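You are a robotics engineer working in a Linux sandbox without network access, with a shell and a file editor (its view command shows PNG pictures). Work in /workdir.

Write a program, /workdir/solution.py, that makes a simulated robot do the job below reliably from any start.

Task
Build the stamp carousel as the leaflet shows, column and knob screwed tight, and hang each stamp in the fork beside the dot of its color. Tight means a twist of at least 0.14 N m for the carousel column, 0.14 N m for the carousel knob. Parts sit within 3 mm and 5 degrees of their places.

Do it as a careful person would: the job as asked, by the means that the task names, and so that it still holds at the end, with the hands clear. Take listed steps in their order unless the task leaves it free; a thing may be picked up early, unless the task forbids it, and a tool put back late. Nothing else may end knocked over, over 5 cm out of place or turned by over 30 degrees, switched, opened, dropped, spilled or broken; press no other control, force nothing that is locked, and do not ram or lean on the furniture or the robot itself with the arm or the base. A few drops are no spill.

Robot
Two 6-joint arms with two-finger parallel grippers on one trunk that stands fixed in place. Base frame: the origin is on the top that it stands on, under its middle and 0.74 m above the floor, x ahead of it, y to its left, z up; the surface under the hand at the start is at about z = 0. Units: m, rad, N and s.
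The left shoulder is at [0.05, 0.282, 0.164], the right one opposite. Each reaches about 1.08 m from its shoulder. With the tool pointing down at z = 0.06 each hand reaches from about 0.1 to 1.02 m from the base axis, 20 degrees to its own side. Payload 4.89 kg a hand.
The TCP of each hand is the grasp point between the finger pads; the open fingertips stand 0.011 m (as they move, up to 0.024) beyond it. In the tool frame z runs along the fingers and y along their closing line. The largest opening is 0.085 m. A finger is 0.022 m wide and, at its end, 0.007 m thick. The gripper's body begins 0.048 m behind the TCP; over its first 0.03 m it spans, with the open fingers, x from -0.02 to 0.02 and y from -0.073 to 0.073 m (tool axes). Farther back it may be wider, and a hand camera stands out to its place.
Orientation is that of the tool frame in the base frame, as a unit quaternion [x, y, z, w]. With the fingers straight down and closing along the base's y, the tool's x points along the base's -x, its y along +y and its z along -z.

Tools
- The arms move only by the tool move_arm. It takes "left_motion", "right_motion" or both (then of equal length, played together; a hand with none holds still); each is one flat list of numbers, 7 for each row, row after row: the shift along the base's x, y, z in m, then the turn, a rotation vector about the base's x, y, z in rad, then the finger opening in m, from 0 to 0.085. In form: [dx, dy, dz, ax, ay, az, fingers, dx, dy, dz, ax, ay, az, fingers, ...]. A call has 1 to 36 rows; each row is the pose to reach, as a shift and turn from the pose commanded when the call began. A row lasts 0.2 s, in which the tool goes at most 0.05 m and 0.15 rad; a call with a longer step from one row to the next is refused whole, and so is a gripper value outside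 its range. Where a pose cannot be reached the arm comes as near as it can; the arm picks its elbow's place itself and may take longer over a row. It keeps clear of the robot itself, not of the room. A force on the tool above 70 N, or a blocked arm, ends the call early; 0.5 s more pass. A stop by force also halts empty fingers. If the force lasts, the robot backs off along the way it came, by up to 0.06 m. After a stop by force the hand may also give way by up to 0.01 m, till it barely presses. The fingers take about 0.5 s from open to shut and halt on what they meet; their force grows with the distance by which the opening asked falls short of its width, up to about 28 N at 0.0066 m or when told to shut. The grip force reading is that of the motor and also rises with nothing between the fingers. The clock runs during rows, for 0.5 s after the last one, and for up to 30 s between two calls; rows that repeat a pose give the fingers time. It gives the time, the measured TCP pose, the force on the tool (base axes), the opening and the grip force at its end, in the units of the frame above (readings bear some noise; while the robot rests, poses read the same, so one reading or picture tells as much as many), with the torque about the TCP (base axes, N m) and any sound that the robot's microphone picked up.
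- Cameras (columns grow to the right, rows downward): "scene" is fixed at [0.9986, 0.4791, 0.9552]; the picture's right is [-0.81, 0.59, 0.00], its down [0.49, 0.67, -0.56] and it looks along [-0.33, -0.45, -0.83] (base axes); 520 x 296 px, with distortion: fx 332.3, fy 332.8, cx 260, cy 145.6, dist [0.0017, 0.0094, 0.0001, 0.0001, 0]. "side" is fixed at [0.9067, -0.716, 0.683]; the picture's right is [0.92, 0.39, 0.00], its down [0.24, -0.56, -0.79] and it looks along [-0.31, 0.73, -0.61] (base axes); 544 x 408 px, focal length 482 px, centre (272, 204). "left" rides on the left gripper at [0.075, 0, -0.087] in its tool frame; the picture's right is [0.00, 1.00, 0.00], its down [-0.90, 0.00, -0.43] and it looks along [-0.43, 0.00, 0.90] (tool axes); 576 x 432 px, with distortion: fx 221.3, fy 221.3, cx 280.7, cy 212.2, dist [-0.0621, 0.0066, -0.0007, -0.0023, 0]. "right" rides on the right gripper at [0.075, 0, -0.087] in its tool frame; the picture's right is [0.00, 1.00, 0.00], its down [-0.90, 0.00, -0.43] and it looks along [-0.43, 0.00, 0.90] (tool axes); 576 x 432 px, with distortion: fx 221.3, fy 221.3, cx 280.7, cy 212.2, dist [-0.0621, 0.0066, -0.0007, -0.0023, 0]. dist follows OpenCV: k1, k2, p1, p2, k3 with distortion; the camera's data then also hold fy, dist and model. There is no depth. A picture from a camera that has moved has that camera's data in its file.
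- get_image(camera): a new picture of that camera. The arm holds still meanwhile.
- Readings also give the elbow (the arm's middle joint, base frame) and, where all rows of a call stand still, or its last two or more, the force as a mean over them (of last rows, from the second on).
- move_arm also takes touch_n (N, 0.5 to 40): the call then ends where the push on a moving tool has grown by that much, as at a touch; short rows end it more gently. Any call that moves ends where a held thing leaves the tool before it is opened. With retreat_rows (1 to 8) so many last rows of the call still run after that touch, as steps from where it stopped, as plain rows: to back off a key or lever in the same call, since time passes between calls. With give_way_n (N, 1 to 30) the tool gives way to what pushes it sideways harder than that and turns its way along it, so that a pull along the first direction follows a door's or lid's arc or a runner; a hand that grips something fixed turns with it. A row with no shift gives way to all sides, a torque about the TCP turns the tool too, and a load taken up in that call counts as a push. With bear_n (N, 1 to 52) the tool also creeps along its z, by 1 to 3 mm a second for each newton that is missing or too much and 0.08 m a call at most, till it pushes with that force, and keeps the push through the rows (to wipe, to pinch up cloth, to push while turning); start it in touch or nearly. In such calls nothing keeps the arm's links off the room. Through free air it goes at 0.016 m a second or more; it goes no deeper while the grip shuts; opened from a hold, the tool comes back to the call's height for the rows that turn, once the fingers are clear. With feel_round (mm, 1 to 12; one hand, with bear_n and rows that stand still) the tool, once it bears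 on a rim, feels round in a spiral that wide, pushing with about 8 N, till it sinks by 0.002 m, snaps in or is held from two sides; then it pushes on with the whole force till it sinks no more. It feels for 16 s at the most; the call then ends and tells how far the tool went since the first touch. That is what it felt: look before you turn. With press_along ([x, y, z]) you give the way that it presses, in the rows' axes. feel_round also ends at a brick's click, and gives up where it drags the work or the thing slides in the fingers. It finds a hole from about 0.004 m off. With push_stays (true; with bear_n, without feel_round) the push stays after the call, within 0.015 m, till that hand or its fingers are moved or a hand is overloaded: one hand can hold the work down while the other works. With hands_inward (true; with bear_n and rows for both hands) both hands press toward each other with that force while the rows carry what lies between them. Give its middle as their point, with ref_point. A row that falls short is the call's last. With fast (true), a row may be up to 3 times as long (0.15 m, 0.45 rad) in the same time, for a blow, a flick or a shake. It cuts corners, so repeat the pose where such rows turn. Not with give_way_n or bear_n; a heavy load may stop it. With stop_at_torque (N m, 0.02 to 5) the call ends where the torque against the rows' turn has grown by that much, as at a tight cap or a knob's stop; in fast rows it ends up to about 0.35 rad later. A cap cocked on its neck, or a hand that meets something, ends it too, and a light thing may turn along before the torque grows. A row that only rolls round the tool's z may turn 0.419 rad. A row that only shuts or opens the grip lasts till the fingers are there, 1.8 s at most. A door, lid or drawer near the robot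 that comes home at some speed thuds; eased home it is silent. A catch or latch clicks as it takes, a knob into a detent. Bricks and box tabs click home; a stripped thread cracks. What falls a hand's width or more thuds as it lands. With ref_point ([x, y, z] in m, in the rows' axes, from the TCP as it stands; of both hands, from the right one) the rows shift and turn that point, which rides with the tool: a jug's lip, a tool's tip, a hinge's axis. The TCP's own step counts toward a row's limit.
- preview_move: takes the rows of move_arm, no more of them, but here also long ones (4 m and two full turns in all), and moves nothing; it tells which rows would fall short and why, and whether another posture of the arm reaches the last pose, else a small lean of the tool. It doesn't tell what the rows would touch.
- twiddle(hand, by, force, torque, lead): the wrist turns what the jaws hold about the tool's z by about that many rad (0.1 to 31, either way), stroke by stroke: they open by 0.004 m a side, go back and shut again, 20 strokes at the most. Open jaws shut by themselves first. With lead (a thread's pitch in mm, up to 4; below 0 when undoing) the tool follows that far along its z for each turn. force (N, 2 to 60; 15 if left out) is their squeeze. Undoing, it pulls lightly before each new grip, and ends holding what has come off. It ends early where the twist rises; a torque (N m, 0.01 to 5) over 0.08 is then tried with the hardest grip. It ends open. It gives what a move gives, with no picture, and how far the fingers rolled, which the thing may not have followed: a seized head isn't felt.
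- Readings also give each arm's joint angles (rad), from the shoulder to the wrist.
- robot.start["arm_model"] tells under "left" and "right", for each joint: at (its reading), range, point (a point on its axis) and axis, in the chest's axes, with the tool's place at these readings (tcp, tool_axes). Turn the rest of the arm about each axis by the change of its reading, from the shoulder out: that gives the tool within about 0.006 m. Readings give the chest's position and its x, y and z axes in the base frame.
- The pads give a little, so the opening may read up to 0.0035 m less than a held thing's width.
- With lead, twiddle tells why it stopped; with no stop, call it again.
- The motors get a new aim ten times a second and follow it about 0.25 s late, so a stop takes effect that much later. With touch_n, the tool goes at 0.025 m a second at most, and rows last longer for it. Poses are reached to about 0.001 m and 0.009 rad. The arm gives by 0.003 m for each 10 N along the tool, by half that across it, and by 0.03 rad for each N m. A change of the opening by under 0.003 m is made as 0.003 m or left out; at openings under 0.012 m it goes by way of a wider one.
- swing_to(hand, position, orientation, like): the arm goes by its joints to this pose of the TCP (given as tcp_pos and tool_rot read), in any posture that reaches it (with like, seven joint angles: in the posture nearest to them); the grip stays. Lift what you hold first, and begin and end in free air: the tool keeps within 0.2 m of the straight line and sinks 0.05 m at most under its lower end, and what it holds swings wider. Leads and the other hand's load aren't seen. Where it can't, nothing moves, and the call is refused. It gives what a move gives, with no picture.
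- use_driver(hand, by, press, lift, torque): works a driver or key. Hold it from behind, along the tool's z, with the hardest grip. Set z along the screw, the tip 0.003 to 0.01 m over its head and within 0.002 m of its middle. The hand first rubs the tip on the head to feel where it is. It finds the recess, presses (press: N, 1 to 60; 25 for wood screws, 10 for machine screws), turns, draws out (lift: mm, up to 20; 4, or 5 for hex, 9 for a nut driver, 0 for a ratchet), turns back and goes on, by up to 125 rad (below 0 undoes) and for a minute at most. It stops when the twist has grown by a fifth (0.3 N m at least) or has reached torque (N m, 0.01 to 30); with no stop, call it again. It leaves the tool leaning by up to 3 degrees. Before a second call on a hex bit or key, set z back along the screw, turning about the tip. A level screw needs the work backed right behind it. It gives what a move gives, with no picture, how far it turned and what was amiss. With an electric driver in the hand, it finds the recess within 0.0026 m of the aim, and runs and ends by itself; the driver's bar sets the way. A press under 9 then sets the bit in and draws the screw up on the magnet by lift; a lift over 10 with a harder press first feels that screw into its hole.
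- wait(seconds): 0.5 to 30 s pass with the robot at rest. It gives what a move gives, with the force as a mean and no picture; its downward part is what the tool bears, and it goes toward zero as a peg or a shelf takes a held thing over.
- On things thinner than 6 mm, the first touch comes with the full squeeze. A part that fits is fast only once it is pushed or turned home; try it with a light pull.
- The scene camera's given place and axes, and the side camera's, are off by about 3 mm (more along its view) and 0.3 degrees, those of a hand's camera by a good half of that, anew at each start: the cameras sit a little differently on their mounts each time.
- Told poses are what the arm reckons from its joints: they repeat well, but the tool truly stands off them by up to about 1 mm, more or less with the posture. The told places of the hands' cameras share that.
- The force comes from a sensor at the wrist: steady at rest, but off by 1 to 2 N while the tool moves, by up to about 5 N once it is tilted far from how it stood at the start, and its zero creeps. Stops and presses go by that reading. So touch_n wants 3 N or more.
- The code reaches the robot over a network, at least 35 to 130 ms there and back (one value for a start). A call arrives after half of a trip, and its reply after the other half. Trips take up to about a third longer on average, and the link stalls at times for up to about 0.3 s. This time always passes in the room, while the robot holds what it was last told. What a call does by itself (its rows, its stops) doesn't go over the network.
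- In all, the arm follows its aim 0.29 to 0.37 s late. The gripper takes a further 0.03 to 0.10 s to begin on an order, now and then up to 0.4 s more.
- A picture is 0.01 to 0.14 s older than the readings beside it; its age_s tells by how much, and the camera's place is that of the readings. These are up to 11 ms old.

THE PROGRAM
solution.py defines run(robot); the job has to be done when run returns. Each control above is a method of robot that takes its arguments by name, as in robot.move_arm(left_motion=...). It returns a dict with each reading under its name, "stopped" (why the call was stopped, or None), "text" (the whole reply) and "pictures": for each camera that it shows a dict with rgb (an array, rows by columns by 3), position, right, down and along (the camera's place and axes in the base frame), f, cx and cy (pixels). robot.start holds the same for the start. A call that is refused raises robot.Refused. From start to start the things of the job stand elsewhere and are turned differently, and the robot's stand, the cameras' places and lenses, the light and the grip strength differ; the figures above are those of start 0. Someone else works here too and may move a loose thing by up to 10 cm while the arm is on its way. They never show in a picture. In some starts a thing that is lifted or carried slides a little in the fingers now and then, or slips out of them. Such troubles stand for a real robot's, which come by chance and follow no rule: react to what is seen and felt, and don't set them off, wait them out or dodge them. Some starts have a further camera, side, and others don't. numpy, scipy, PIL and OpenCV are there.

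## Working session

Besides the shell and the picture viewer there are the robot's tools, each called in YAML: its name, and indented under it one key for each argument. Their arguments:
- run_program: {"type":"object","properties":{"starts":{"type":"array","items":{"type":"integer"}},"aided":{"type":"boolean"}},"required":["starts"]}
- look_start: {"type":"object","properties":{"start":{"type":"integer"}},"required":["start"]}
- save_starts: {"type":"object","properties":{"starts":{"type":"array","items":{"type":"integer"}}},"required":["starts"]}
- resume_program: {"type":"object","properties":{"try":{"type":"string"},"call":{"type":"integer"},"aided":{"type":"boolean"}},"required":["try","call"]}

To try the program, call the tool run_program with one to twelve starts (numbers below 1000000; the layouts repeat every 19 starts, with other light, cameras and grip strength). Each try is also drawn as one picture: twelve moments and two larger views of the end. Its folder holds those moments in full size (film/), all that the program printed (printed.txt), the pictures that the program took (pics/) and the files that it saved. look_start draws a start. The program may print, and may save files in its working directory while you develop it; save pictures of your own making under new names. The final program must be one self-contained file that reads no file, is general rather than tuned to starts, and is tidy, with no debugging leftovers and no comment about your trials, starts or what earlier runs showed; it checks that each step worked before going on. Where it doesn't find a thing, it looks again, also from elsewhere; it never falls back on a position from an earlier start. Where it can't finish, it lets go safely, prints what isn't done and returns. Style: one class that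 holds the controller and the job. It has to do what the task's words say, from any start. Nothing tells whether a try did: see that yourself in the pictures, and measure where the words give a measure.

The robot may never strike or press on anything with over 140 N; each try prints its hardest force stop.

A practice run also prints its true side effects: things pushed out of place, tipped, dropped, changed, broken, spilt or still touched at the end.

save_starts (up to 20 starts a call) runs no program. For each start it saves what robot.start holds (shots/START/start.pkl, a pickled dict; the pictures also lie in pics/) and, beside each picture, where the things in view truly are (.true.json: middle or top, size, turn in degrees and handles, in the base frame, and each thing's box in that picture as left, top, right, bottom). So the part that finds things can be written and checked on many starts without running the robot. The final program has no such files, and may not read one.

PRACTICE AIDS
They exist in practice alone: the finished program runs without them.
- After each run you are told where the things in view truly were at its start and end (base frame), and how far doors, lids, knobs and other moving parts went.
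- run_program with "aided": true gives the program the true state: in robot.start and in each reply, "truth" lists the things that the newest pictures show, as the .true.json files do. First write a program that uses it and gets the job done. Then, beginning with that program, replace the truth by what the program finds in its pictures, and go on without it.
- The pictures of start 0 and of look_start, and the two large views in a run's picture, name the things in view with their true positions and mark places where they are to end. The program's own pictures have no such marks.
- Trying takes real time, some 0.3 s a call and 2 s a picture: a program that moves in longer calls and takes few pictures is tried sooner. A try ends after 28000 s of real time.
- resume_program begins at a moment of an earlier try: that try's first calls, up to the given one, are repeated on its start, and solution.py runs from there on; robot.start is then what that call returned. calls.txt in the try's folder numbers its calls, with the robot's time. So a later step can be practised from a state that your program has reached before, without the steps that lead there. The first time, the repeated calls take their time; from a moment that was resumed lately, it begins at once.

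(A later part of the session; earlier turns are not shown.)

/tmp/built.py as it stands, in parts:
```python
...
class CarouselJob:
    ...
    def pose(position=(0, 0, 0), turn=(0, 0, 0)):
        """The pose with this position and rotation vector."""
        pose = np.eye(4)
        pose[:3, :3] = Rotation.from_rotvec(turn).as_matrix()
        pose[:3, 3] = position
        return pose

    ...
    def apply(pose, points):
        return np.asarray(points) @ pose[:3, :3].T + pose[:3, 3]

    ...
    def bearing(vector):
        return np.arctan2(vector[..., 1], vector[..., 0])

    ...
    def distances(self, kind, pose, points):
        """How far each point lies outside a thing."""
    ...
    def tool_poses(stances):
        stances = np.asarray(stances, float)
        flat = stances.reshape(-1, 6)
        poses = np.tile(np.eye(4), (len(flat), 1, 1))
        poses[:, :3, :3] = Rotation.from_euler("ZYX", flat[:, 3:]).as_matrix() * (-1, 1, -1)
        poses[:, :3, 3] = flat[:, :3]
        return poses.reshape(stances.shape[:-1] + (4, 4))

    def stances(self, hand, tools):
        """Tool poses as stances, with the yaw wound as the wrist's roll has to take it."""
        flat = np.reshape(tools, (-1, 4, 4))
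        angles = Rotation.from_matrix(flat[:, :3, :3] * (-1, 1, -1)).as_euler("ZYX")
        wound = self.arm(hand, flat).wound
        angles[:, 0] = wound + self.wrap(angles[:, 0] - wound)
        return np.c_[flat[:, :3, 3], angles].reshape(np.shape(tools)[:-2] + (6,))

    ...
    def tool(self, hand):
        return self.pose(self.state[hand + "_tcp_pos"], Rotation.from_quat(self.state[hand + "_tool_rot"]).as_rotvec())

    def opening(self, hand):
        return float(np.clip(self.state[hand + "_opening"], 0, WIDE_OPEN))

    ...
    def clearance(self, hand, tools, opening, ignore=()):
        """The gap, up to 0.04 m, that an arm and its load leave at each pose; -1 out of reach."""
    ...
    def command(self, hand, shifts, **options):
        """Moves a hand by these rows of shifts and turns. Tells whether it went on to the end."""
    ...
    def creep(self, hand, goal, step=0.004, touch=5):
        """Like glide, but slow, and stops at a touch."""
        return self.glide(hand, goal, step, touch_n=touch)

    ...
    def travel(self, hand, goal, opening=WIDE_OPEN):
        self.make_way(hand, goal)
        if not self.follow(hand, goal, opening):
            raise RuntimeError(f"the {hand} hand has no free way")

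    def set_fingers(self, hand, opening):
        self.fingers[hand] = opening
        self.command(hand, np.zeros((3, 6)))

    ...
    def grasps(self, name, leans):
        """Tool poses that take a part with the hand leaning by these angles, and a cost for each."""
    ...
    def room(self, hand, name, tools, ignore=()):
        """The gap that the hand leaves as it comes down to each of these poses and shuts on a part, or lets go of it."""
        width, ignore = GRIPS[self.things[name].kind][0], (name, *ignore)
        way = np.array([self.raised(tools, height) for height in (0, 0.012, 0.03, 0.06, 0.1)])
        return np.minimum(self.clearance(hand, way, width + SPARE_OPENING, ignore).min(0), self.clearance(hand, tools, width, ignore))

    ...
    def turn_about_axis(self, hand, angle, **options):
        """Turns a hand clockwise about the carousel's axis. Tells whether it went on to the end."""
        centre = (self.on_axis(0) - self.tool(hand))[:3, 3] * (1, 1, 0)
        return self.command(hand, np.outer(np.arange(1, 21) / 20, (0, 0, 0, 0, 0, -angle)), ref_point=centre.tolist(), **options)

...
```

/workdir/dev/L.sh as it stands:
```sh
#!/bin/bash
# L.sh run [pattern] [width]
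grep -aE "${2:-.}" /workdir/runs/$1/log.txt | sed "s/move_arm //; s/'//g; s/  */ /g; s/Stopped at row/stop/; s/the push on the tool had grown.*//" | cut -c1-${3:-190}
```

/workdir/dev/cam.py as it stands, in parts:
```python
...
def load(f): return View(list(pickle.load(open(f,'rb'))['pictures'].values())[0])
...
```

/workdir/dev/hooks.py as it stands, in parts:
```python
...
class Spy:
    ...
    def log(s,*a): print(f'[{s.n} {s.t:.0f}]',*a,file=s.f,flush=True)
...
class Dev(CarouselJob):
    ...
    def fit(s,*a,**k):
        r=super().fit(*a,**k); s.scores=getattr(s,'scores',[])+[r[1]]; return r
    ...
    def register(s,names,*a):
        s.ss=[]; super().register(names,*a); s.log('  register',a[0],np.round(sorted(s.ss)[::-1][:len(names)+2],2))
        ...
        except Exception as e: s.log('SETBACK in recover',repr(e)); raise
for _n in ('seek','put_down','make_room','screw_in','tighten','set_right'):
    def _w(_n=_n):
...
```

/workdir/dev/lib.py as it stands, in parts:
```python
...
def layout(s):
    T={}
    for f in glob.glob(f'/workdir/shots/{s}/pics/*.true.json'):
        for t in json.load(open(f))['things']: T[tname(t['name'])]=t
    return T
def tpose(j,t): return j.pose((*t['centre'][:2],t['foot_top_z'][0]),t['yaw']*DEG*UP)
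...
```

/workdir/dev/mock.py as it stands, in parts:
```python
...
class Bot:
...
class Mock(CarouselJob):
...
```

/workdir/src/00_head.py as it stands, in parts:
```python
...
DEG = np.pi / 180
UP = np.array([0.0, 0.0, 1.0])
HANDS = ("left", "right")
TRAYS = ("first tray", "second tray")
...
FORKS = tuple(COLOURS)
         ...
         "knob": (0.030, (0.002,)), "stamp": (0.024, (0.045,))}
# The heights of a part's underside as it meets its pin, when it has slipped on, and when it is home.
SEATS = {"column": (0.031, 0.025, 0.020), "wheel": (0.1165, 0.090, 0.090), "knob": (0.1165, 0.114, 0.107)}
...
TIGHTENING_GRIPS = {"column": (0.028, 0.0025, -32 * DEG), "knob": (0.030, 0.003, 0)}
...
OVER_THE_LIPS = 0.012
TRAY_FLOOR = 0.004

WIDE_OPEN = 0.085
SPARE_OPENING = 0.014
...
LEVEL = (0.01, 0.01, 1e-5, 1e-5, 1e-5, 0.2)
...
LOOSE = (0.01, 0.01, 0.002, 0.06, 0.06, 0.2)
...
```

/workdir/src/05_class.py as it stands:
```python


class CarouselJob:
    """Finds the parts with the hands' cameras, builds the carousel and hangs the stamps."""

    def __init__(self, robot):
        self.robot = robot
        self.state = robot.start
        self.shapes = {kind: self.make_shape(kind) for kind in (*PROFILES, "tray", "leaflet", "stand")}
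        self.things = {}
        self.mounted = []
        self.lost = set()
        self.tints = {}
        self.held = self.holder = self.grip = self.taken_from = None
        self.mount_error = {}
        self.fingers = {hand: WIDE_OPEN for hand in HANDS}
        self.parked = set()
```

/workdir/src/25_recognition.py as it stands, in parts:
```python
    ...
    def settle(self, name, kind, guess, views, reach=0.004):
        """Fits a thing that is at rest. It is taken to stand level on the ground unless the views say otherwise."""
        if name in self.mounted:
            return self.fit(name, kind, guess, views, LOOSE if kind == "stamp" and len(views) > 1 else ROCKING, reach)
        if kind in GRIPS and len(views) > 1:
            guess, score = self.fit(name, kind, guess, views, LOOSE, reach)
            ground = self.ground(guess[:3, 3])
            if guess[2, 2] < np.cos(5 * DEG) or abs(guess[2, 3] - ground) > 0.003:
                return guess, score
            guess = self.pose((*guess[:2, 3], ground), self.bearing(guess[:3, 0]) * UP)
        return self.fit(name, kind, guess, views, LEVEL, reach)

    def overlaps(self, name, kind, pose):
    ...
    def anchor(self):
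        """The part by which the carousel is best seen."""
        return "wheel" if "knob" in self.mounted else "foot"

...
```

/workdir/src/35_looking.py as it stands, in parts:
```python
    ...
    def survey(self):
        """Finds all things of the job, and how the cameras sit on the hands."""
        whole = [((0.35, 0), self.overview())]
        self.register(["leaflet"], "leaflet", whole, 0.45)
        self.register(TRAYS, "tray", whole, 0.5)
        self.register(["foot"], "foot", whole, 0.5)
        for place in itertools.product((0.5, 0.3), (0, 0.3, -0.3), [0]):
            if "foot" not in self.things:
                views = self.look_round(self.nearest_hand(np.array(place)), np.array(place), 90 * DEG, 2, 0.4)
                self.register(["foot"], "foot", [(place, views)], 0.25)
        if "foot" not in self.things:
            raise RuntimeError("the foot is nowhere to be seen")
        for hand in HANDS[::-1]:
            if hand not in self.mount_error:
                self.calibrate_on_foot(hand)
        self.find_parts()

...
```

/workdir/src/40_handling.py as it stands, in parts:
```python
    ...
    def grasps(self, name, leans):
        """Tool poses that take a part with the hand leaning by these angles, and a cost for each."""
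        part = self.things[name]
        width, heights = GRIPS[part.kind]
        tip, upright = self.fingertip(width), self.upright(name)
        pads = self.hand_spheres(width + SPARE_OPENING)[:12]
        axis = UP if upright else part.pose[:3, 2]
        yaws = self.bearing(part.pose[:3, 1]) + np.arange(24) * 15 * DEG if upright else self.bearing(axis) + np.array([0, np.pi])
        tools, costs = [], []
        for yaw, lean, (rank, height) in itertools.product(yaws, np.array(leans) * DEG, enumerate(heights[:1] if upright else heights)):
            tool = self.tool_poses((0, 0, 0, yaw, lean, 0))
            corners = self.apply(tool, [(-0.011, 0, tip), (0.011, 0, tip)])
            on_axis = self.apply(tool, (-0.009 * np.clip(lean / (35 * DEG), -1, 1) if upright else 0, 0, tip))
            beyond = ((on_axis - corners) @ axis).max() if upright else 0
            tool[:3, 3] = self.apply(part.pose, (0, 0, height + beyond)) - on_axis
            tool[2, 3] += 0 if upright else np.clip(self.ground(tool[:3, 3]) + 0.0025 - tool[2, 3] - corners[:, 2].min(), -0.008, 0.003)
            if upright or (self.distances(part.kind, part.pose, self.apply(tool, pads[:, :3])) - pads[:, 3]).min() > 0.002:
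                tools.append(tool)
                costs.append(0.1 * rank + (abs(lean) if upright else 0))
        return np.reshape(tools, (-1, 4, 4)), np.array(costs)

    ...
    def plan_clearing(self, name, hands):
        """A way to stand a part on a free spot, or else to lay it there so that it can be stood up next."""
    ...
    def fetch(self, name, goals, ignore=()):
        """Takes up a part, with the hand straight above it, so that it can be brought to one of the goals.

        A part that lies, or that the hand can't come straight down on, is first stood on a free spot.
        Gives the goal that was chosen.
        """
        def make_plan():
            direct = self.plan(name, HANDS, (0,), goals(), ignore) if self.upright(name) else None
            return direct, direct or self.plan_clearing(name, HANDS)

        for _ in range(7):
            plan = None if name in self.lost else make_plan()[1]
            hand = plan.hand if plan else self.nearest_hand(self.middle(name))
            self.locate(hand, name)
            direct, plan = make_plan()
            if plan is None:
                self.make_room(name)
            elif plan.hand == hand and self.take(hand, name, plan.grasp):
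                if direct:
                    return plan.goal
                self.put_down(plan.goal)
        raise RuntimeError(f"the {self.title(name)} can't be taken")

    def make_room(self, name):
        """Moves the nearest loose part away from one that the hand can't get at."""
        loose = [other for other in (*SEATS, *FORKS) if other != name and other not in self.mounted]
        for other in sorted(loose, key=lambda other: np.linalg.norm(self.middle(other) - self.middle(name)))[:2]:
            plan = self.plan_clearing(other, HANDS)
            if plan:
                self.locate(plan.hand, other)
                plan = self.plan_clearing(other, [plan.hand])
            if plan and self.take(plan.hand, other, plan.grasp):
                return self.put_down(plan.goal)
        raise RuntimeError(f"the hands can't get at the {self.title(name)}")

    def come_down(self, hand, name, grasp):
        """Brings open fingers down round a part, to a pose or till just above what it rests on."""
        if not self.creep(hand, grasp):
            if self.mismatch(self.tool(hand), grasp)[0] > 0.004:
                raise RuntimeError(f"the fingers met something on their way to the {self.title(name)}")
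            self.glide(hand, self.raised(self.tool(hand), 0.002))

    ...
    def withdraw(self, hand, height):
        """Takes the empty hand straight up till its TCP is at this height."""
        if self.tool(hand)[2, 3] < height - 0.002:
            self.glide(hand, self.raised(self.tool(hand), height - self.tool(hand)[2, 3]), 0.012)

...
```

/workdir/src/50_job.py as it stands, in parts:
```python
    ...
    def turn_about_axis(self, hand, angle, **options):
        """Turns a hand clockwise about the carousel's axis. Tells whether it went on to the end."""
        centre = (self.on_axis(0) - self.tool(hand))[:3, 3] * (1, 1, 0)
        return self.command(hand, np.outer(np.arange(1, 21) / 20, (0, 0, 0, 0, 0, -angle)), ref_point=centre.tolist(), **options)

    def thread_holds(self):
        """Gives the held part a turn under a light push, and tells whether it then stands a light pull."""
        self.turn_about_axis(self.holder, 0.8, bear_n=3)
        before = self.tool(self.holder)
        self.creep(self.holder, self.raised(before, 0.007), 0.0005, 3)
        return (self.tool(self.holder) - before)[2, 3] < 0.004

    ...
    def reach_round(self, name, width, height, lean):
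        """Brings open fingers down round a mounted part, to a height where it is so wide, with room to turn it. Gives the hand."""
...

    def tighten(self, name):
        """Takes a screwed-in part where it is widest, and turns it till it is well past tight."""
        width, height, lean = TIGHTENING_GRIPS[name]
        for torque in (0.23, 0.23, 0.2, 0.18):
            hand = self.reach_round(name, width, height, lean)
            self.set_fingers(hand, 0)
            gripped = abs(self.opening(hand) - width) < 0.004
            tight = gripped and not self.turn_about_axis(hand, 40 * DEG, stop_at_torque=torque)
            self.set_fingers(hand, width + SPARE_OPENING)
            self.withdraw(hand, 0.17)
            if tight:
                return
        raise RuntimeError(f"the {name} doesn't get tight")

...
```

```bash
cd /workdir && for s in 63 57 60 61; do dev/L.sh 019_start$s . 230 | awk '/thread True z=0.02/,/STEP mount wheel/' | head -14; echo; done; cat dev/mock.py; cat dev/mockall.sh
```

```text
[121 279] thread True z=0.0251 -> 0.0250 column d=(0.6,1.9,z0.1) tilt0.3/0
[123 283] screw_in column
[125 284] track foot True 1 0.92 mv1.2 foot d=(0.5,2.3,z0.0) tilt0.0/0
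[127 350] twiddle r {hand: right, by: 18, force: 20, torque: 0.1, lead: 1.25} z=0.0819 F [ 0.3 0.4 -0.2] Mz 0.0 w 0.0248 | fingers rolled: 17.994 strokes: 7
[128 383] twiddle r {hand: right, by: 18, force: 20, torque: 0.1, lead: 1.25} z=0.0802 F [ 0.3 1.3 -0.1] Mz 0.01 w 0.0248 | fingers rolled: 5.69 strokes: 4 stopped: the twist at the wrist rose to the torque asked for
[129 386] tighten column
[132 391] track foot True 1 0.73 mv1.1 foot d=(0.3,2.6,z-0.0) tilt0.0/0
[135 403] r {stop_at_torque: 0.23} z=0.0480 F [1.8 0. 1.5] Mz -0.17 w 0.026 | right 
[137 408] STEP mount wheel

[109 250] thread True z=0.0250 -> 0.0250 column d=(-1.0,-0.8,z-0.0) tilt0.2/0
[111 255] screw_in column
[113 258] track foot True 1 0.92 mv0.4 foot d=(-1.2,-1.5,z0.0) tilt0.0/0
[115 332] twiddle l {hand: left, by: 18, force: 20, torque: 0.1, lead: 1.25} z=0.0818 F [ 0. -0.1 0. ] Mz 0.01 w 0.0248 | fingers rolled: 17.994 strokes: 7
[116 366] twiddle l {hand: left, by: 18, force: 20, torque: 0.1, lead: 1.25} z=0.0811 F [ 0.2 -0.2 0.1] Mz 0.01 w 0.0248 | fingers rolled: 6.039 strokes: 5 stopped: the twist at the wrist rose to the torque asked for
[117 368] tighten column
[120 372] track foot True 1 0.78 mv0.5 foot d=(-0.7,-1.3,z0.0) tilt0.0/0
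[123 386] l {stop_at_torque: 0.23} z=0.0484 F [ 0.7 0.8 -1.2] Mz -0.22 w 0.0279 | left 
[125 391] STEP mount wheel

[122 284] thread True z=0.0252 -> 0.0250 column d=(1.1,-1.7,z0.2) tilt0.2/0
[124 288] screw_in column
[126 289] track foot True 1 0.90 mv0.7 foot d=(1.4,-1.3,z0.0) tilt0.0/0
[128 354] twiddle r {hand: right, by: 18, force: 20, torque: 0.1, lead: 1.25} z=0.0814 F [-0.8 -0.1 0.4] Mz 0.0 w 0.0248 | fingers rolled: 17.994 strokes: 7
[129 388] twiddle r {hand: right, by: 18, force: 20, torque: 0.1, lead: 1.25} z=0.0800 F [-0.7 -0.1 0.1] Mz 0.01 w 0.0248 | fingers rolled: 5.69 strokes: 4 stopped: the twist at the wrist rose to the torque asked for
[130 391] tighten column
[133 395] track foot True 1 0.77 mv2.3 foot d=(1.0,-1.6,z0.0) tilt0.0/0
[136 408] r {stop_at_torque: 0.23} z=0.0484 F [-0.5 0.8 0.1] Mz -0.27 w 0.0256 | right 
[138 413] STEP mount wheel

[80 183] thread True z=0.0253 -> 0.0251 column d=(0.3,-1.8,z0.3) tilt0.1/0
[82 187] screw_in column
[84 188] track foot True 1 0.93 mv0.9 foot d=(0.3,-0.9,z0.0) tilt0.0/0
[86 255] twiddle l {hand: left, by: 18, force: 20, torque: 0.1, lead: 1.25} z=0.0817 F [ 0.4 -0.3 0.1] Mz 0.02 w 0.0248 | fingers rolled: 17.994 strokes: 7
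[87 288] twiddle l {hand: left, by: 18, force: 20, torque: 0.1, lead: 1.25} z=0.0811 F [ 0.3 -1. 0.1] Mz 0.02 w 0.0248 | fingers rolled: 5.829 strokes: 4 stopped: the twist at the wrist rose to the torque asked for
[88 291] tighten column
[91 297] track foot True 1 0.79 mv1.4 foot d=(-0.6,-0.8,z0.0) tilt0.0/0
[94 309] l {stop_at_torque: 0.23} z=0.0494 F [ 3.1 -1.7 1.6] Mz -0.01 w 0.0281 | left 
[96 313] STEP mount wheel

from lib import *
import traceback
class Refused(Exception): pass
class Bot:
    Refused=Refused
    def __init__(s,st): s.start={k:v for k,v in st.items() if k!='pictures'}; s.s=dict(s.start,stopped=None,text=''); s.t=0; s.worst=(1,'')
    def move_arm(s,**k):
        j=s.j; h='left' if 'left_motion' in k else 'right'; rows=np.array(k[h+'_motion']).reshape(-1,7); assert len(rows)<=36
        d=np.diff(np.vstack([np.zeros(7),rows]),axis=0); assert np.linalg.norm(d[:,:3],axis=1).max()<.0501
        s.t+=len(rows)*.2+.6; T=j.tool(h); s.s=dict(s.s,stopped=None)
        if 'stop_at_torque' in k: s.s['stopped']='torque'; return s.s
        P=np.array([j.pose(T[:3,3]+r[:3],r[3:6])@j.pose(turn=Rotation.from_matrix(T[:3,:3]).as_rotvec()) for r in rows])
        if 'touch_n' in k and j.held:
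            n=j.held; z=(P[-1]@j.grip); lo=j.apply(z,j.shapes[j.things[n].kind].points)[:,2].min(); fl=j.ground(z[:3,3])
            if n in SEATS and np.linalg.norm(z[:2,3]-j.things['foot'].pose[:2,3])<.003: fl=SEATS[n][1]; lo=z[2,3]
            if lo<fl: P[-1,2,3]+=fl-lo; s.s['stopped']='touch'
        if 'touch_n' not in k and len(rows)>4:
            ig=[n for n in j.things if np.linalg.norm((j.middle(n)-P[0,:3,3])[:2])<.04 or np.linalg.norm((j.middle(n)-P[-1,:3,3])[:2])<.04]
            g=j.clearance(h,P,j.opening(h),ig).min()
            if g<s.worst[0]: s.worst=(round(float(g),3),h,traceback.extract_stack()[-5].name,j.step)
        s.s[h+'_tcp_pos']=P[-1,:3,3]; s.s[h+'_tool_rot']=Rotation.from_matrix(P[-1,:3,:3]).as_quat()
        w=rows[-1,6]
        if w==0:
            n=j.held or min((n for n in j.things if j.things[n].kind in GRIPS),key=lambda n:j.distances(j.things[n].kind,j.things[n].pose,j.apply(P[-1],[(0,0,.02)]))[0]); w=GRIPS[j.things[n].kind][0]
            if n=='column' and n in j.mounted: w=.028
        s.s[h+'_opening']=w; return s.s
    def twiddle(s,**k): s.t+=80; return dict(s.s,text='too hard')
class Mock(CarouselJob):
    step=''
    def photograph(s,c): s.robot.t+=2; return 1
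    def track(s,n,v,*a): return True
    def has_its_colour(s,n,v): return True
    def thread_holds(s): return True
    def track_others(s,n,v): pass
    def fit(s,n,k,g,*a): return g,.9
    def check_grip(s,v): pass
    def turn_to_label(s,n,v): return True
    def take(s,h,n,g,*a):
        s.step=n; t=s.stances(h,g)[4]/DEG; s.log.append(f'{n[:3]}:{h[0]}'+(f'{t:.0f}' if abs(t)>1 else '')+(f'[{r*1000:.0f}]' if (r:=s.room(h,n,g[None])[0])<.005 else '')); return super().take(h,n,g,*a)
    def view_of(s,h,p,a,d):
        v=super().view_of(h,p,a,d)
        if v is None: s.log.append(f'NOVIEW({h},{len(s.viewpoints(h,p,a,d))},{s.clearance(h,s.tool(h),.085):.3f})')
        return v
    def seek(s,n): raise RuntimeError('seek')
    def route(s,h,g,o,alone=False):
        r=super().route(h,g,o,alone)
        if r is None and os.environ.get('V'):
            a,b=s.stances(h,[s.tool(h),g]); print('noroute',h,s.step,a.round(2),b.round(2),s.clearance(h,np.array([s.tool(h),g]),o).round(3))
            for rise in (0,.15):
                c=np.array([a,a,b,b]); c[1:3,2]=max(a[2],b[2])+rise; w=s.tool_poses(np.vstack([s.steps(p,q,.04,.3) for p,q in zip(c,c[1:])]))
                print((s.clearance(h,w,o)*1000).astype(int),(s.clearance(h,w,o,('leaflet',))*1000).astype(int).min())
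            print('other',s.stances('left',s.tool('left')).round(2),s.between_arms(h,np.array([s.tool(h),g]),s.tool('left')[None]))
            for sh in (0,1):
              for inw in (0,.25,.45):
                c=(a,b)[sh]; hub=np.r_[c[:2]+inw*(s.shoulder(h)[:2]-c[:2]),.24,c[3],0,0]; w=s.tool_poses(s.steps(c,hub,.04,.3)); print(sh,inw,(s.clearance(h,w,o)*1000).astype(int),s.between_arms(h,w,s.tool('left')[None]).min().round(3))
            raise SystemExit
        return r
    def plan(s,n,hands,leans,goals,ignore=()):
        r=super().plan(n,hands,leans,goals,ignore)
        if os.environ.get('P')==n:
            G,_=s.grasps(n,leans); inv=np.linalg.inv(s.things[n].pose)
            print(n,leans,s.middle(n).round(3),round(s.bearing(s.things[n].pose[:3,2])/DEG),r and (r.hand,r.goal[:2,3].round(2)),[(h,round(s.room(h,n,G).max(),3),round(s.room(h,n,G,('leaflet',)).max(),3),round(s.room(h,n,goals[:,None]@inv@G[::3],ignore).max(),3)) for h in hands])
            s.cnt=getattr(s,'cnt',0)+1
            if s.cnt>int(os.environ.get('N',5)): raise SystemExit
        return r
    def park(s,h,o):
        super().park(h,o); s.log.append('P'+h[0] if h in s.parked else 'NOPARK')
    def survey(s):
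        s.tints={1:1}
        for h in HANDS: s.glide(h,s.raised(s.tool(h),.378-s.tool(h)[2,3]))
        s.robot.worst=(1,'')
        for h in HANDS[::-1]: s.log.append(str(len(s.look_round(h,s.middle('foot'),0,3,.34)+s.look_round(h,s.middle('foot'),45*DEG,4,.24))))
        for n in ('first tray','second tray'): s.log.append(str(len(s.look_round(s.nearest_hand(s.middle(n)),s.middle(n),45*DEG,4,.34))))
if __name__=='__main__':
  K=pickle.load(open('known.pkl','rb')) if os.path.exists('known.pkl') else {}
  LF=pickle.load(open('/workdir/dev/LF.pkl','rb'))
  for L in map(int,sys.argv[1:]):
    t0=time.time(); b=Bot(pickle.load(open(f'/workdir/shots/{L}/start.pkl','rb'))); j=Mock(b); b.j=j; j.log=[]; T=layout(L)
    for n,t in T.items():
        kind='tray' if 'tray' in n else 'stamp' if n in FORKS else n; pose=tpose(j,t)
        if kind=='column' and t['tilt']>20: pose=j.pose((*t['centre'][:2],0),{0:-67,1:-158,6:27,9:-108,10:-128,12:133,18:91}.get(L,t['yaw'])*DEG*UP)@j.pose((-.048,0,.0185),(0,t['tilt']*DEG,0))
        j.things[{'stamp tray':'first tray','wheel tray':'second tray'}.get(n,n)]=SimpleNamespace(kind=kind,pose=pose)
    if L in LF: j.things['leaflet']=SimpleNamespace(kind='leaflet',pose=LF[L])
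    if L in K: j.things=K[L]
    j.work(); print(L,' '.join(j.log),'| worst',b.worst,f't={b.t:.0f} cpu={time.time()-t0:.0f}',flush=True)
#!/bin/bash
cd /workdir/dev
timeout 560 python mock.py ${1:-0 1 2 3 4 5 6 7 8 9} > /tmp/a.txt 2>&1 & timeout 560 python mock.py ${2:-14 10 11 12 13 15 16 17 18} > /tmp/b.txt 2>&1; wait
cat /tmp/a.txt /tmp/b.txt | grep -v "^The carousel is built" | sed 's/ P[lr]//g; s/ 7 7 4 4//' | uniq | cut -c1-260 | head -50
```

```bash
cd /workdir && grep -a "stop_at_torque" runs/019_start*/log.txt | cut -c1-420; ls runs/019_start61; grep -n "" runs/019_start61/calls.txt | sed -n 92,98p | cut -c1-250
```

```text
runs/019_start57/log.txt:[123 386]     move_arm l {'stop_at_torque': 0.23} z=0.0484 F [ 0.7  0.8 -1.2] Mz -0.22 w 0.0279 | left 
runs/019_start57/log.txt:[216 743]     move_arm l {'stop_at_torque': 0.23} z=0.1342 F [0.3 0.3 1.3] Mz -0.22 w 0.0296 | left 
runs/019_start60/log.txt:[136 408]     move_arm r {'stop_at_torque': 0.23} z=0.0484 F [-0.5  0.8  0.1] Mz -0.27 w 0.0256 | right 
runs/019_start60/log.txt:[200 698]     move_arm l {'stop_at_torque': 0.23} z=0.1339 F [-0.4  0.5  0. ] Mz -0.16 w 0.03 | left 
runs/019_start61/log.txt:[94 309]     move_arm l {'stop_at_torque': 0.23} z=0.0494 F [ 3.1 -1.7  1.6] Mz -0.01 w 0.0281 | left 
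runs/019_start61/log.txt:[218 743]     move_arm l {'stop_at_torque': 0.23} z=0.1340 F [0.4 0.  0.2] Mz -0.1 w 0.0297 | left 
runs/019_start63/log.txt:[135 403]     move_arm r {'stop_at_torque': 0.23} z=0.0480 F [1.8 0.  1.5] Mz -0.17 w 0.026 | right 
calls.txt
film
film.png
log.txt
meta.pkl
pics
printed.txt
solution.py
things.pkl
92:92 304.4 s move_arm
93:93 305.9 s move_arm
94:94 308.6 s move_arm
95:95 310.0 s move_arm
96:96 313.3 s move_arm
97:97 318.7 s move_arm
98:98 320.4 s move_arm
```

```bash
cd /workdir && ls dev/*.py | tr '\n' ' '; cat build.sh; cat > dev/exp20.py <<'EOF'

def run(robot):
    j=Dev(robot); M=[]
    with open('/workdir/runs/019_start61/meta.pkl','rb') as f:
        while True:
            try: M.append(pickle.load(f))
            except EOFError: break
    m=[m for m in M if m['call']<=93][-1]
    j.things={n:SimpleNamespace(kind=k,pose=p.copy()) for n,(k,p) in m['things'].items()}; j.mounted=list(m['mounted']); j.mount_error=m['mount_error']
    h='left'; j.fingers[h]=0
    def show(t):
        s=j.state; print(t,round(s['time'],1),'yaw %.1f'%(j.stances(h,j.tool(h))[3]/DEG),s['left_ft_force'],s['left_moment'],s['left_opening'],s['stopped'],[(x['yaw'],x['centre']) for x in s.get('truth') or [] if 'column' in x['name'] or 'foot' in x['name']])
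    show('start')
    for k in range(3):
        j.turn_about_axis(h,40*DEG,stop_at_torque=.23); show('turn'); 
        if k==0: print(j.state['text'][:400])
        j.state=robot.wait(seconds=1); show('wait')
        j.set_fingers(h,.042); show('open'); j.set_fingers(h,0); show('shut')
EOF
./build.sh dev/hooks.py dev/exp20.py
```

```text
dev/base.py dev/cam.py dev/exp1.py dev/exp2.py dev/exp3.py dev/hooks.py dev/lib.py dev/m1.py dev/m2.py dev/mkcol.py dev/mock.py dev/mont.py dev/t1.py dev/t10.py dev/t11.py dev/t12.py dev/t13.py dev/t14.py dev/t15.py dev/t16.py dev/t17.py dev/t18.py dev/t19.py dev/t2.py dev/t20.py dev/t21.py dev/t22.py dev/t23.py dev/t24.py dev/t25.py dev/t26.py dev/t27.py dev/t28.py dev/t29.py dev/t3.py dev/t30.py dev/t31.py dev/t32.py dev/t33.py dev/t34.py dev/t35.py dev/t36.py dev/t37.py dev/t38.py dev/t4.py dev/t5.py dev/t6.py dev/t7.py dev/t8.py dev/t9.py #!/bin/bash
# build.sh [dev files...] : without arguments builds the final program
cd /workdir
if [ $# -eq 0 ]; then cat src/[0-9]*.py > solution.py; else cat src/[0-8]*.py "$@" > solution.py; fi
python -m py_compile solution.py && wc -l solution.py
1590 solution.py
```

resume_program:
  try: "019_start61"
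  call: 93
  aided: true

```text
start 61: the program ran to its end; ended at 325 s after 12 calls; force stops 0; side effects: carousel column is still touched; picture: runs/020_start61/film.png
truly, at the start (base frame, m): carousel foot middle [0.546, 0.061, 0.016], turned 80.0 degrees; carousel wheel middle [0.493, -0.175, 0.012], turned 112.0 degrees; paid stamp middle [0.568, 0.289, 0.038], turned 133.0 degrees; copy stamp middle [0.631, -0.241, 0.038], turned 80.0 degrees; draft stamp middle [0.518, 0.46, 0.034], turned 157.0 degrees; posted stamp middle [0.626, -0.096, 0.038], turned 107.0 degrees; entered stamp middle [0.565, 0.225, 0.038], turned 84.0 degrees; overdue stamp middle [0.645, 0.225, 0.038], turned 100.0 degrees; filed stamp middle [0.586, 0.366, 0.038], turned 126.0 degrees; void stamp middle [0.641, 0.315, 0.038], turned -97.0 degrees; carousel column middle [0.475, 0.3, 0.052], turned 90.0 degrees; carousel knob middle [0.455, 0.363, 0.014], turned -22.0 degrees; stamp tray middle [0.55, 0.3, 0.007], turned 90.0 degrees; wheel tray middle [0.528, -0.174, 0.006], turned 92.0 degrees; carousel leaflet middle [0.211, 0.007, 0.133], turned 74.0 degrees
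truly, at the end (base frame, m): carousel foot middle [0.545, 0.061, 0.016], turned 79.0 degrees; carousel wheel middle [0.493, -0.175, 0.012], turned 112.0 degrees; paid stamp middle [0.568, 0.289, 0.038], turned 133.0 degrees; copy stamp middle [0.631, -0.241, 0.038], turned 80.0 degrees; draft stamp middle [0.518, 0.46, 0.034], turned 157.0 degrees; posted stamp middle [0.626, -0.096, 0.038], turned 107.0 degrees; entered stamp middle [0.565, 0.225, 0.038], turned 84.0 degrees; overdue stamp middle [0.645, 0.225, 0.038], turned 100.0 degrees; filed stamp middle [0.586, 0.366, 0.038], turned 126.0 degrees; void stamp middle [0.641, 0.315, 0.038], turned -97.0 degrees; carousel column middle [0.545, 0.061, 0.068], turned 88.0 degrees; carousel knob middle [0.455, 0.363, 0.014], turned -22.0 degrees; wheel tray middle [0.528, -0.174, 0.006], turned 92.0 degrees; stamp tray middle [0.55, 0.3, 0.007], turned 90.0 degrees; carousel leaflet middle [0.211, 0.007, 0.133], turned 74.0 degrees
start 305.9 yaw 59.7 [2.4, -2.8, 0.8] [0.05, 0.18, 0.17] 0.0281 None [(79.0, [0.546, 0.061, 0.016]), (104.0, [0.546, 0.061, 0.069])]
turn 308.6 yaw 51.5 [3.0, -1.6, 0.7] [0.23, 0.29, 0.05] 0.0281 stopped in row 5 (left hand): the torque grew by the amount asked; the commanded pose is now the measured one [(79.0, [0.546, 0.061, 0.016]), (96.0, [0.546, 0.061, 0.069])]
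time: 308.6
left_tcp_pos: [0.5438, 0.058, 0.0495]
left_tool_rot: [-0.418, 0.866, 0.12, 0.247]
left_ft_force: [3.0, -1.6, 0.7]
left_moment: [0.23, 0.29, 0.05]
left_opening: 0.0281
left_grasp_force: 38.6
left_joint angles: [0.632, 0.545, 0.0, 1.803, 2.37, 2.126, 1.525]
left_elbow: [0.2331, 0.2841, 0.5281]
right_tcp_pos: [0.6665, -0.7706, 0.3598]
right_tool_rot: [-0.001, 1.0, 0.003, 0.0]
right_ft_for
wait 310.1 yaw 51.6 [2.3, -1.1, -0.1] [0.21, 0.25, 0.0] 0.0281 None [(79.0, [0.546, 0.061, 0.016]), (96.0, [0.546, 0.061, 0.069])]
open 311.6 yaw 52.0 [2.5, -1.4, -0.3] [0.18, 0.26, 0.22] 0.0422 None [(79.0, [0.546, 0.061, 0.016]), (96.0, [0.546, 0.061, 0.069])]
shut 313.1 yaw 52.0 [2.1, -2.1, -0.3] [0.22, 0.27, 0.24] 0.0281 None [(79.0, [0.546, 0.061, 0.016]), (96.0, [0.546, 0.061, 0.069])]
turn 314.4 yaw 48.4 [2.5, -1.3, 0.7] [0.15, 0.28, 0.0] 0.0281 stopped in row 3 (left hand): the torque grew by the amount asked; the commanded pose is now the measured one [(79.0, [0.546, 0.061, 0.016]), (92.0, [0.546, 0.061, 0.069])]
wait 316.0 yaw 48.5 [2.5, -1.3, 0.5] [0.17, 0.3, 0.05] 0.0281 None [(79.0, [0.546, 0.061, 0.016]), (92.0, [0.546, 0.061, 0.069])]
open 317.5 yaw 48.4 [2.7, -1.7, 0.2] [0.19, 0.3, 0.26] 0.0422 None [(79.0, [0.546, 0.061, 0.016]), (92.0, [0.546, 0.061, 0.069])]
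shut 319.0 yaw 48.3 [1.9, -2.2, 0.4] [0.17, 0.33, 0.27] 0.0281 None [(79.0, [0.545, 0.061, 0.016]), (92.0, [0.545, 0.061, 0.069])]
turn 320.4 yaw 44.3 [2.9, -1.7, 0.0] [0.17, 0.34, 0.1] 0.0281 stopped in row 3 (left hand): the torque grew by the amount asked; the commanded pose is now the measured one [(79.0, [0.545, 0.061, 0.016]), (88.0, [0.545, 0.061, 0.068])]
wait 321.9 yaw 44.3 [3.1, -1.4, 0.2] [0.18, 0.34, 0.07] 0.0281 None [(79.0, [0.545, 0.061, 0.016]), (88.0, [0.545, 0.061, 0.068])]
open 323.4 yaw 44.8 [2.7, -1.7, -0.1] [0.2, 0.29, 0.27] 0.0422 None [(79.0, [0.545, 0.061, 0.016]), (88.0, [0.545, 0.061, 0.068])]
shut 324.9 yaw 44.8 [1.9, -2.0, 0.3] [0.19, 0.3, 0.26] 0.0281 None [(79.0, [0.545, 0.061, 0.016]), (88.0, [0.545, 0.061, 0.068])]
```

```bash
cd /workdir && python - <<'EOF'
import re
def sub(f,a,b):
    s=open(f).read(); assert s.count(a)==1,(f,a,s.count(a)); open(f,'w').write(s.replace(a,b))
sub('src/25_recognition.py','''            guess, score = self.fit(name, kind, guess, views, LOOSE, reach)
            ground = self.ground(guess[:3, 3])
            if guess[2, 2] < np.cos(5 * DEG) or abs(guess[2, 3] - ground) > 0.003:
                return guess, score
            guess = self.pose((*guess[:2, 3], ground), self.bearing(guess[:3, 0]) * UP)
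        return self.fit(name, kind, guess, views, LEVEL, reach)
''','''            loose, score = self.fit(name, kind, guess, views, LOOSE, reach)
            if loose[2, 2] < np.cos(15 * DEG):
                return loose, score
            middle = self.apply(loose, self.shapes[kind].middle)
            guess = self.pose((*middle[:2], self.ground(middle)), self.bearing(loose[:3, 0]) * UP)
            level = self.fit(name, kind, guess, views, LEVEL, reach)
            return level if level[1] > score - 0.1 else (loose, score)
        return self.fit(name, kind, guess, views, LEVEL, reach)
''')
sub('src/25_recognition.py','''"wheel" if "knob" in self.mounted else "foot"''','''"wheel" if "wheel" in self.mounted else "foot"''')
sub('src/40_handling.py','''        yaws = self.bearing(part.pose[:3, 1]) + np.arange(24) * 15 * DEG if upright else self.bearing(axis) + np.array([0, np.pi])
''','''        turns = HUB_FLATS if name == "wheel" else np.arange(24) * 15 * DEG
        yaws = self.bearing(part.pose[:3, 1]) + turns if upright else self.bearing(axis) + np.array([0, np.pi])
''')
sub('src/00_head.py','''# The heights of a part's underside''','''HUB_FLATS = (np.arange(8) + 0.5) * 45 * DEG
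# The heights of a part's underside''')
sub('src/50_job.py','''        return self.command(hand, np.outer(np.arange(1, 21) / 20, (0, 0, 0, 0, 0, -angle)), ref_point=centre.tolist(), **options)
''','''        turns = np.outer(np.arange(2, angle / DEG + 1, 2) * DEG, (0, 0, 0, 0, 0, -1))
        return self.command(hand, turns, ref_point=centre.tolist(), **options)
''')
sub('src/50_job.py','''self.turn_about_axis(self.holder, 0.8, bear_n=3)''','''self.turn_about_axis(self.holder, 46 * DEG, bear_n=3)''')
sub('src/50_job.py','''    def tighten(self, name):
        """Takes a screwed-in part where it is widest, and turns it till it is well past tight."""
        width, height, lean = TIGHTENING_GRIPS[name]
        for torque in (0.23, 0.23, 0.2, 0.18):
            hand = self.reach_round(name, width, height, lean)
            self.set_fingers(hand, 0)
            gripped = abs(self.opening(hand) - width) < 0.004
            tight = gripped and not self.turn_about_axis(hand, 40 * DEG, stop_at_torque=torque)
            self.set_fingers(hand, width + SPARE_OPENING)
            self.withdraw(hand, 0.17)
''','''    def stalls(self, hand, width, angle, torque):
        """Grips the part between the fingers, turns it and lets go. Tells whether the twist rose to a torque within an angle."""
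        self.set_fingers(hand, 0)
        stalled = abs(self.opening(hand) - width) < 0.004 and not self.turn_about_axis(hand, angle, stop_at_torque=torque)
        self.set_fingers(hand, width + SPARE_OPENING)
        return stalled

    def tighten(self, name):
        """Takes a screwed-in part where it is widest, turns it till it is well past tight, and tries that with a second grip."""
        width, height, lean = TIGHTENING_GRIPS[name]
        for torque in (0.23, 0.23, 0.2, 0.18):
            hand = self.reach_round(name, width, height, lean)
            tight = self.stalls(hand, width, 36 * DEG, torque) and self.stalls(hand, width, 16 * DEG, torque - 0.02)
            self.withdraw(hand, 0.17)
''')
sub('dev/hooks.py','''    def thread_holds(s):''','''    def stalls(s,h,*a):
        y=s.stances(h,s.tool(h))[3]; r=super().stalls(h,*a); s.log('  stalls',r,a[-1],f'turned {(y-s.stances(h,s.tool(h))[3])/DEG:.1f} open Mz',s.state[h+'_moment'][2],[(n,s.robot.T[n]['yaw']) for n in ('foot','column','knob') if n in s.robot.fresh]); return r
    def thread_holds(s):''')
EOF
cd dev && P=purple N=6 timeout 500 python mock.py 14 2>&1 | cut -c1-250 | tail -20; python - <<'EOF'
from lib import *
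T=layout(14)
for n,t in T.items(): print(n,t['centre'],t['yaw'],t['tilt'])
LF=pickle.load(open('/workdir/dev/LF.pkl','rb')); print(LF.get(14))
EOF
ls /workdir/shots/14/pics
```

```text
purple (0,) [0.591 0.473 0.036] 0 None [('left', np.float64(-0.039), np.float64(0.04), np.float64(0.04)), ('right', np.float64(-1.0), np.float64(-1.0), np.float64(0.04))]
purple (0, 15, -15, 30, -30, 45) [0.591 0.473 0.036] 0 None [('left', np.float64(-0.018), np.float64(0.04), np.float64(0.04)), ('right', np.float64(-0.027), np.float64(0.04), np.float64(0.04))]
purple (0,) [0.591 0.473 0.036] 0 None [('left', np.float64(-0.039), np.float64(0.04), np.float64(0.04)), ('right', np.float64(-1.0), np.float64(-1.0), np.float64(0.04))]
purple (0, 15, -15, 30, -30, 45) [0.591 0.473 0.036] 0 None [('left', np.float64(-0.018), np.float64(0.04), np.float64(0.04)), ('right', np.float64(-0.027), np.float64(0.04), np.float64(0.04))]
purple (0,) [0.591 0.473 0.036] 0 None [('left', np.float64(-0.039), np.float64(0.04), np.float64(0.04)), ('right', np.float64(-1.0), np.float64(-1.0), np.float64(0.04))]
purple (0, 15, -15, 30, -30, 45) [0.591 0.473 0.036] 0 None [('left', np.float64(-0.018), np.float64(0.04), np.float64(0.04)), ('right', np.float64(-0.027), np.float64(0.04), np.float64(0.04))]
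purple (0,) [0.591 0.473 0.036] 0 None [('left', np.float64(-0.039), np.float64(0.04), np.float64(0.04)), ('right', np.float64(-1.0), np.float64(-1.0), np.float64(0.04))]
foot [0.486, 0.041, 0.016] -31.0 0
wheel [0.515, -0.235, 0.012] 107.0 0
red [0.57, 0.36, 0.038] -68.0 0
blue [0.646, -0.312, 0.038] 75.0 0
yellow [0.63, 0.393, 0.038] -88.0 0
green [0.654, -0.167, 0.038] 102.0 0
white [0.565, 0.225, 0.038] 84.0 0
orange [0.645, 0.225, 0.038] 100.0 0
purple [0.591, 0.473, 0.034] 43.0 0
black [0.645, 0.3, 0.038] 92.0 0
column [0.508, 0.321, 0.014] -48.0 95
knob [0.428, 0.456, 0.01] -130.0 0
stamp tray [0.55, 0.3, 0.007] 90.0 0
wheel tray [0.55, -0.236, 0.006] 87.0 0
leaflet [0.233, 0.128, 0.133] 102.0 0
[[-2.12957709e-01 -9.77061317e-01  4.45071963e-04  2.30791963e-01]
 [ 9.77061260e-01 -2.12957911e-01 -4.71851786e-04  1.28629453e-01]
 [ 5.55809722e-04  3.34378097e-04  9.99999790e-01  4.51068540e-04]
 [ 0.00000000e+00  0.00000000e+00  0.00000000e+00  1.00000000e+00]]
000_left.json
000_left.png
000_left.true.json
000_right.json
000_right.png
000_right.true.json
000_scene.json
000_scene.png
000_scene.true.json
000_side.json
000_side.png
000_side.true.json
```

View /workdir/shots/14/pics/000_scene.png

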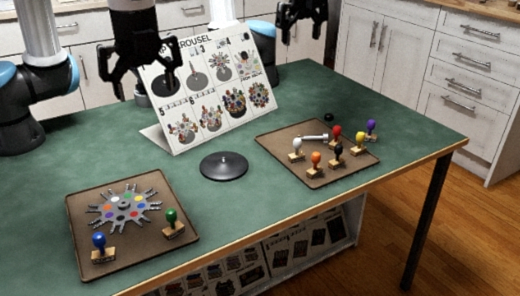

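```bash
cd /workdir/dev && cat > t40.py <<'EOF'
from mock import *
L=14
b=Bot(pickle.load(open(f'/workdir/shots/{L}/start.pkl','rb'))); j=Mock(b); b.j=j; j.log=[]; T=layout(L); LF=pickle.load(open('/workdir/dev/LF.pkl','rb'))
for n,t in T.items():
    if n in ('column','knob','wheel','red','yellow','white'): continue
    kind='tray' if 'tray' in n else 'stamp' if n in FORKS else n
    j.things[{'stamp tray':'first tray','wheel tray':'second tray'}.get(n,n)]=SimpleNamespace(kind=kind,pose=tpose(j,t))
j.things['leaflet']=SimpleNamespace(kind='leaflet',pose=LF[L])
for lean in (0,15,-15,30,-30,45,-45,60,-60,75,90):
    G,_=j.grasps('purple',(lean,))
    for h in HANDS:
        r=j.room(h,'purple',G); k=r.argmax(); print(lean,h,round(r.max()*1000),(j.stances(h,G[k])[3:5]/DEG).round(),round(j.clearance(h,G,.038,('purple',)).max()*1000),end=' | ')
    print()
# with roll
for roll in (15,-15,30,-30):
  for lean in (0,20,-20,40,-40,60):
    st=np.array([(*j.middle('purple')[:2],.065,y*DEG,lean*DEG,roll*DEG) for y in range(0,360,15)]); G=j.tool_poses(st)
    print(roll,lean,[round(j.room(h,'purple',G).max()*1000) for h in HANDS],end=';')
  print()
EOF
python t40.py
```

```text
0 left -39 [133.   0.] -39 | 0 right -1000 [133.   0.] -1000 | 
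15 left -32 [-107.   15.] -32 | 15 right -1000 [133.  15.] -1000 | 
-15 left -32 [ 73. -15.] -32 | -15 right -1000 [133. -15.] -1000 | 
30 left -23 [-107.   30.] -23 | 30 right -1000 [133.  30.] -1000 | 
-30 left -23 [ 73. -30.] -23 | -30 right -1000 [133. -30.] -1000 | 
45 left -18 [-92.  45.] -18 | 45 right -27 [-107.   45.] -27 | 
-45 left -18 [ 88. -45.] -18 | -45 right -27 [ 73. -45.] -27 | 
60 left -22 [-92.  60.] -22 | 60 right -38 [-107.   60.] -38 | 
-60 left -22 [ 88. -60.] -22 | -60 right -36 [ 58. -60.] -36 | 
75 left -28 [-92.  75.] -28 | 75 right -60 [-92.  75.] -60 | 
90 left -36 [-92.  90.] -36 | 90 right -1000 [133.  90.] -1000 | 
15 0 [-34, -1000];15 20 [-28, -1000];15 -20 [-28, -1000];15 40 [-22, -1000];15 -40 [-22, -1000];15 60 [-27, -43];
-15 0 [-34, -1000];-15 20 [-28, -1000];-15 -20 [-28, -1000];-15 40 [-22, -1000];-15 -40 [-22, -1000];-15 60 [-27, -56];
30 0 [-26, -1000];30 20 [-24, -1000];30 -20 [-24, -1000];30 40 [-22, -40];30 -40 [-22, -38];30 60 [-30, -42];
-30 0 [-26, -1000];-30 20 [-24, -1000];-30 -20 [-24, -1000];-30 40 [-22, -38];-30 -40 [-22, -40];-30 60 [-28, -56];<sys>:0: UserWarning: Gimbal lock detected. Setting third angle to zero since it is not possible to uniquely determine all angles.
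```

```bash
cd /workdir/dev && sed -i '/^for lean in (0,15/,$d' t40.py && cat >> t40.py <<'EOF'
P0=LF[L].copy()
G0,_=j.grasps('purple',(0,)); G1,_=j.grasps('purple',(15,30,45))
for dx,dy,a in [(0,0,0),(.03,0,0),(.04,0,0),(0,-.04,0),(0,.04,0),(.028,-.028,0),(0,0,-10),(0,0,-15),(0,0,-20),(.02,0,-10),(.02,0,-15),(.03,0,-10),(.03,0,-15)]:
    j.things['leaflet'].pose=j.pose((dx,dy,0))@P0@j.pose(turn=a*DEG*UP)
    print(dx,dy,a,[round(j.room('left','purple',G).max()*1000) for G in (G0,G1)])
for l,P in sorted(LF.items()): print(l,P[:2,3].round(3),round(j.bearing(P[:3,0])/DEG),end='; ')
print()
for l in range(19):
    t=layout(l).get('leaflet'); print(l,t and (t['centre'][:2],t['yaw']),end='; ')
EOF
python t40.py; grep -a leaflet ../runs/016_start14/log.txt | cut -c1-200 | head
```

```text
0 0 0 [-39, -18]
0.03 0 0 [-19, 7]
0.04 0 0 [-9, 16]
0 -0.04 0 [-28, -23]
0 0.04 0 [-37, -11]
0.028 -0.028 0 [-23, 0]
0 0 -10 [-16, 7]
0 0 -15 [-1, 19]
0 0 -20 [13, 31]
0.02 0 -10 [4, 25]
0.02 0 -15 [18, 37]
0.03 0 -10 [13, 34]
0.03 0 -15 [28, 40]
0 [0.201 0.062] 79; 1 [ 0.209 -0.035] 102; 2 [ 0.189 -0.035] 90; 3 [0.193 0.057] 85; 6 [0.235 0.087] 89; 9 [0.204 0.052] 86; 10 [ 0.205 -0.03 ] 80; 12 [0.181 0.005] 91; 13 [ 0.176 -0.237] 145; 14 [0.231 0.129] 102; 16 [0.202 0.112] 88; 18 [0.232 0.018] 81; 
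0 ([0.202, 0.064], 78.0); 1 ([0.21, -0.036], 102.0); 2 ([0.191, -0.034], 89.0); 3 ([0.192, 0.058], 85.0); 4 ([0.211, 0.007], 74.0); 5 ([0.21, 0.031], 87.0); 6 None; 7 None; 8 None; 9 ([0.204, 0.054], 86.0); 10 ([0.205, -0.028], 80.0); 11 ([0.199, 0.042], 77.0); 12 ([0.181, 0.006], 92.0); 13 ([0.176, -0.235], 145.0); 14 ([0.233, 0.128], 102.0); 15 None; 16 None; 17 ([0.233, -0.004], 84.0); 18 ([0.233, 0.019], 79.0); 
```

```bash
cd /workdir && python - <<'EOF'
def sub(f,a,b):
    s=open(f).read(); assert s.count(a)==1,(f,a,s.count(a)); open(f,'w').write(s.replace(a,b))
sub('src/40_handling.py','''            if plan is None:
                self.make_room(name)
''','''            if plan is None:
                self.make_room(name)
''')
sub('src/40_handling.py','''        """Moves the nearest loose part away from one that the hand can't get at."""
''','''        """Clears the way to a part that the hands can't get at: turns the leaflet a little, or moves the nearest loose part."""
        for goal in self.leaflet_places():
            before, self.things["leaflet"].pose = self.things["leaflet"].pose, goal
            helps = self.plan_clearing(name, HANDS)
            self.things["leaflet"].pose = before
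            if helps:
                return self.shift_leaflet(goal)
''')
sub('src/40_handling.py','''    def come_down(self''','''    def leaflet_places(self):
        """Free poses for the leaflet, a little way round from how it was found."""
        if self.leaflet_home is None:
            return []
        places = [self.leaflet_home @ self.pose((0, -shift, 0), turn * DEG * UP) for shift in (0.015, 0) for turn in (-14, 14)]
        others = [("stand", np.eye(4)), *((thing.kind, thing.pose) for thing in self.things.values() if thing.kind != "leaflet")]
        return [place for place in places
                if min(self.distances(*other, self.apply(place, self.shapes["leaflet"].points)).min() for other in others) > 0.005]

    def shift_leaflet(self, goal):
        """Takes the leaflet by the faces of its top edge, and draws it over the table to a pose."""
        leaflet, opening = self.things["leaflet"], 0.03
        stances = np.array(list(itertools.product(np.arange(-3, 4) * 0.04, [0], (0.06, 0), (0, np.pi), np.arange(-2, 3) * 25 * DEG, [0])))
        above, pinches = (self.pose(*LEAFLET_TOP) @ self.tool_poses(stances[stances[:, 2] == height]) for height in (0.06, 0))
        before, gaps = leaflet.pose, []
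        for leaflet.pose in (goal, before):
            gaps += [[self.clearance(hand, leaflet.pose @ tools, opening) for hand in HANDS] for tools in (above, pinches)]
        merits = np.minimum(np.min(gaps, 0), 0.01) - 0.01 * abs(pinches[:, 0, 3]) + 0.001 * np.min(gaps[::2], 0)
        which, index = np.unravel_index(np.argmax(merits), merits.shape)
        hand = HANDS[which]
        self.travel(hand, before @ above[index], opening)
        if self.creep(hand, before @ pinches[index], touch=3):
            self.set_fingers(hand, 0)
            self.creep(hand, goal @ pinches[index], 0.002)
            leaflet.pose = self.tool(hand) @ np.linalg.inv(pinches[index])
            self.set_fingers(hand, opening)
        self.creep(hand, leaflet.pose @ above[index])

    def come_down(self''')
sub('src/00_head.py','''TRAY_FLOOR = 0.004
''','''TRAY_FLOOR = 0.004
LEAFLET_TOP = ((0, 0.056, 0.265), (-30 * DEG, 0, 0))
''')
sub('src/05_class.py','''        self.mount_error = {}
''','''        self.leaflet_home = None
        self.mount_error = {}
''')
sub('src/35_looking.py','''        self.register(TRAYS, "tray", whole, 0.5)
''','''        if self.leaflet_home is None and "leaflet" in self.things:
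            self.leaflet_home = self.things["leaflet"].pose
        self.register(TRAYS, "tray", whole, 0.5)
''')
sub('dev/mock.py','''        s.tints={1:1}
''','''        s.tints={1:1}; s.leaflet_home=s.things['leaflet'].pose if 'leaflet' in s.things else None
''')
sub('dev/mock.py','''    def park(s''','''    def shift_leaflet(s,g):
        s.log.append('SHIFT'); super().shift_leaflet(g)
    def stalls(s,*a): return True
    def park(s''')
sub('dev/mock.py',"""        if w==0:
""","""        if w==0 and P[-1,2,3]<.2:
""")
sub('dev/hooks.py',"'make_room',","'make_room','shift_leaflet',")
EOF
cd dev && timeout 500 python mock.py 14 2>&1 | cut -c1-400 | tail
```

```text
Setback: the column slipped out of the fingers.
Setback: the wheel slipped out of the fingers.
Setback: the wheel slipped out of the fingers.
Setback: the wheel slipped out of the fingers.
Setback: the wheel slipped out of the fingers.
Setback: the wheel slipped out of the fingers.
Setback: the wheel slipped out of the fingers.
Setback: the wheel slipped out of the fingers.
Not done: mounting the wheel, mounting the knob, hanging the red stamp, hanging the yellow stamp, hanging the white stamp, hanging the purple stamp, hanging the blue stamp, hanging the green stamp, hanging the orange stamp, hanging the black stamp, the last check.
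14 Pl 7 Pr 7 4 Pl 4 Pl col:r Pr col:l col:l Pl whe:r Pr Pl whe:r Pr Pl whe:r Pr Pl whe:r Pr Pl whe:r Pr Pl whe:r Pr Pl whe:r Pr | worst (0.007, 'left', 'view_of', '') t=762 cpu=12
```

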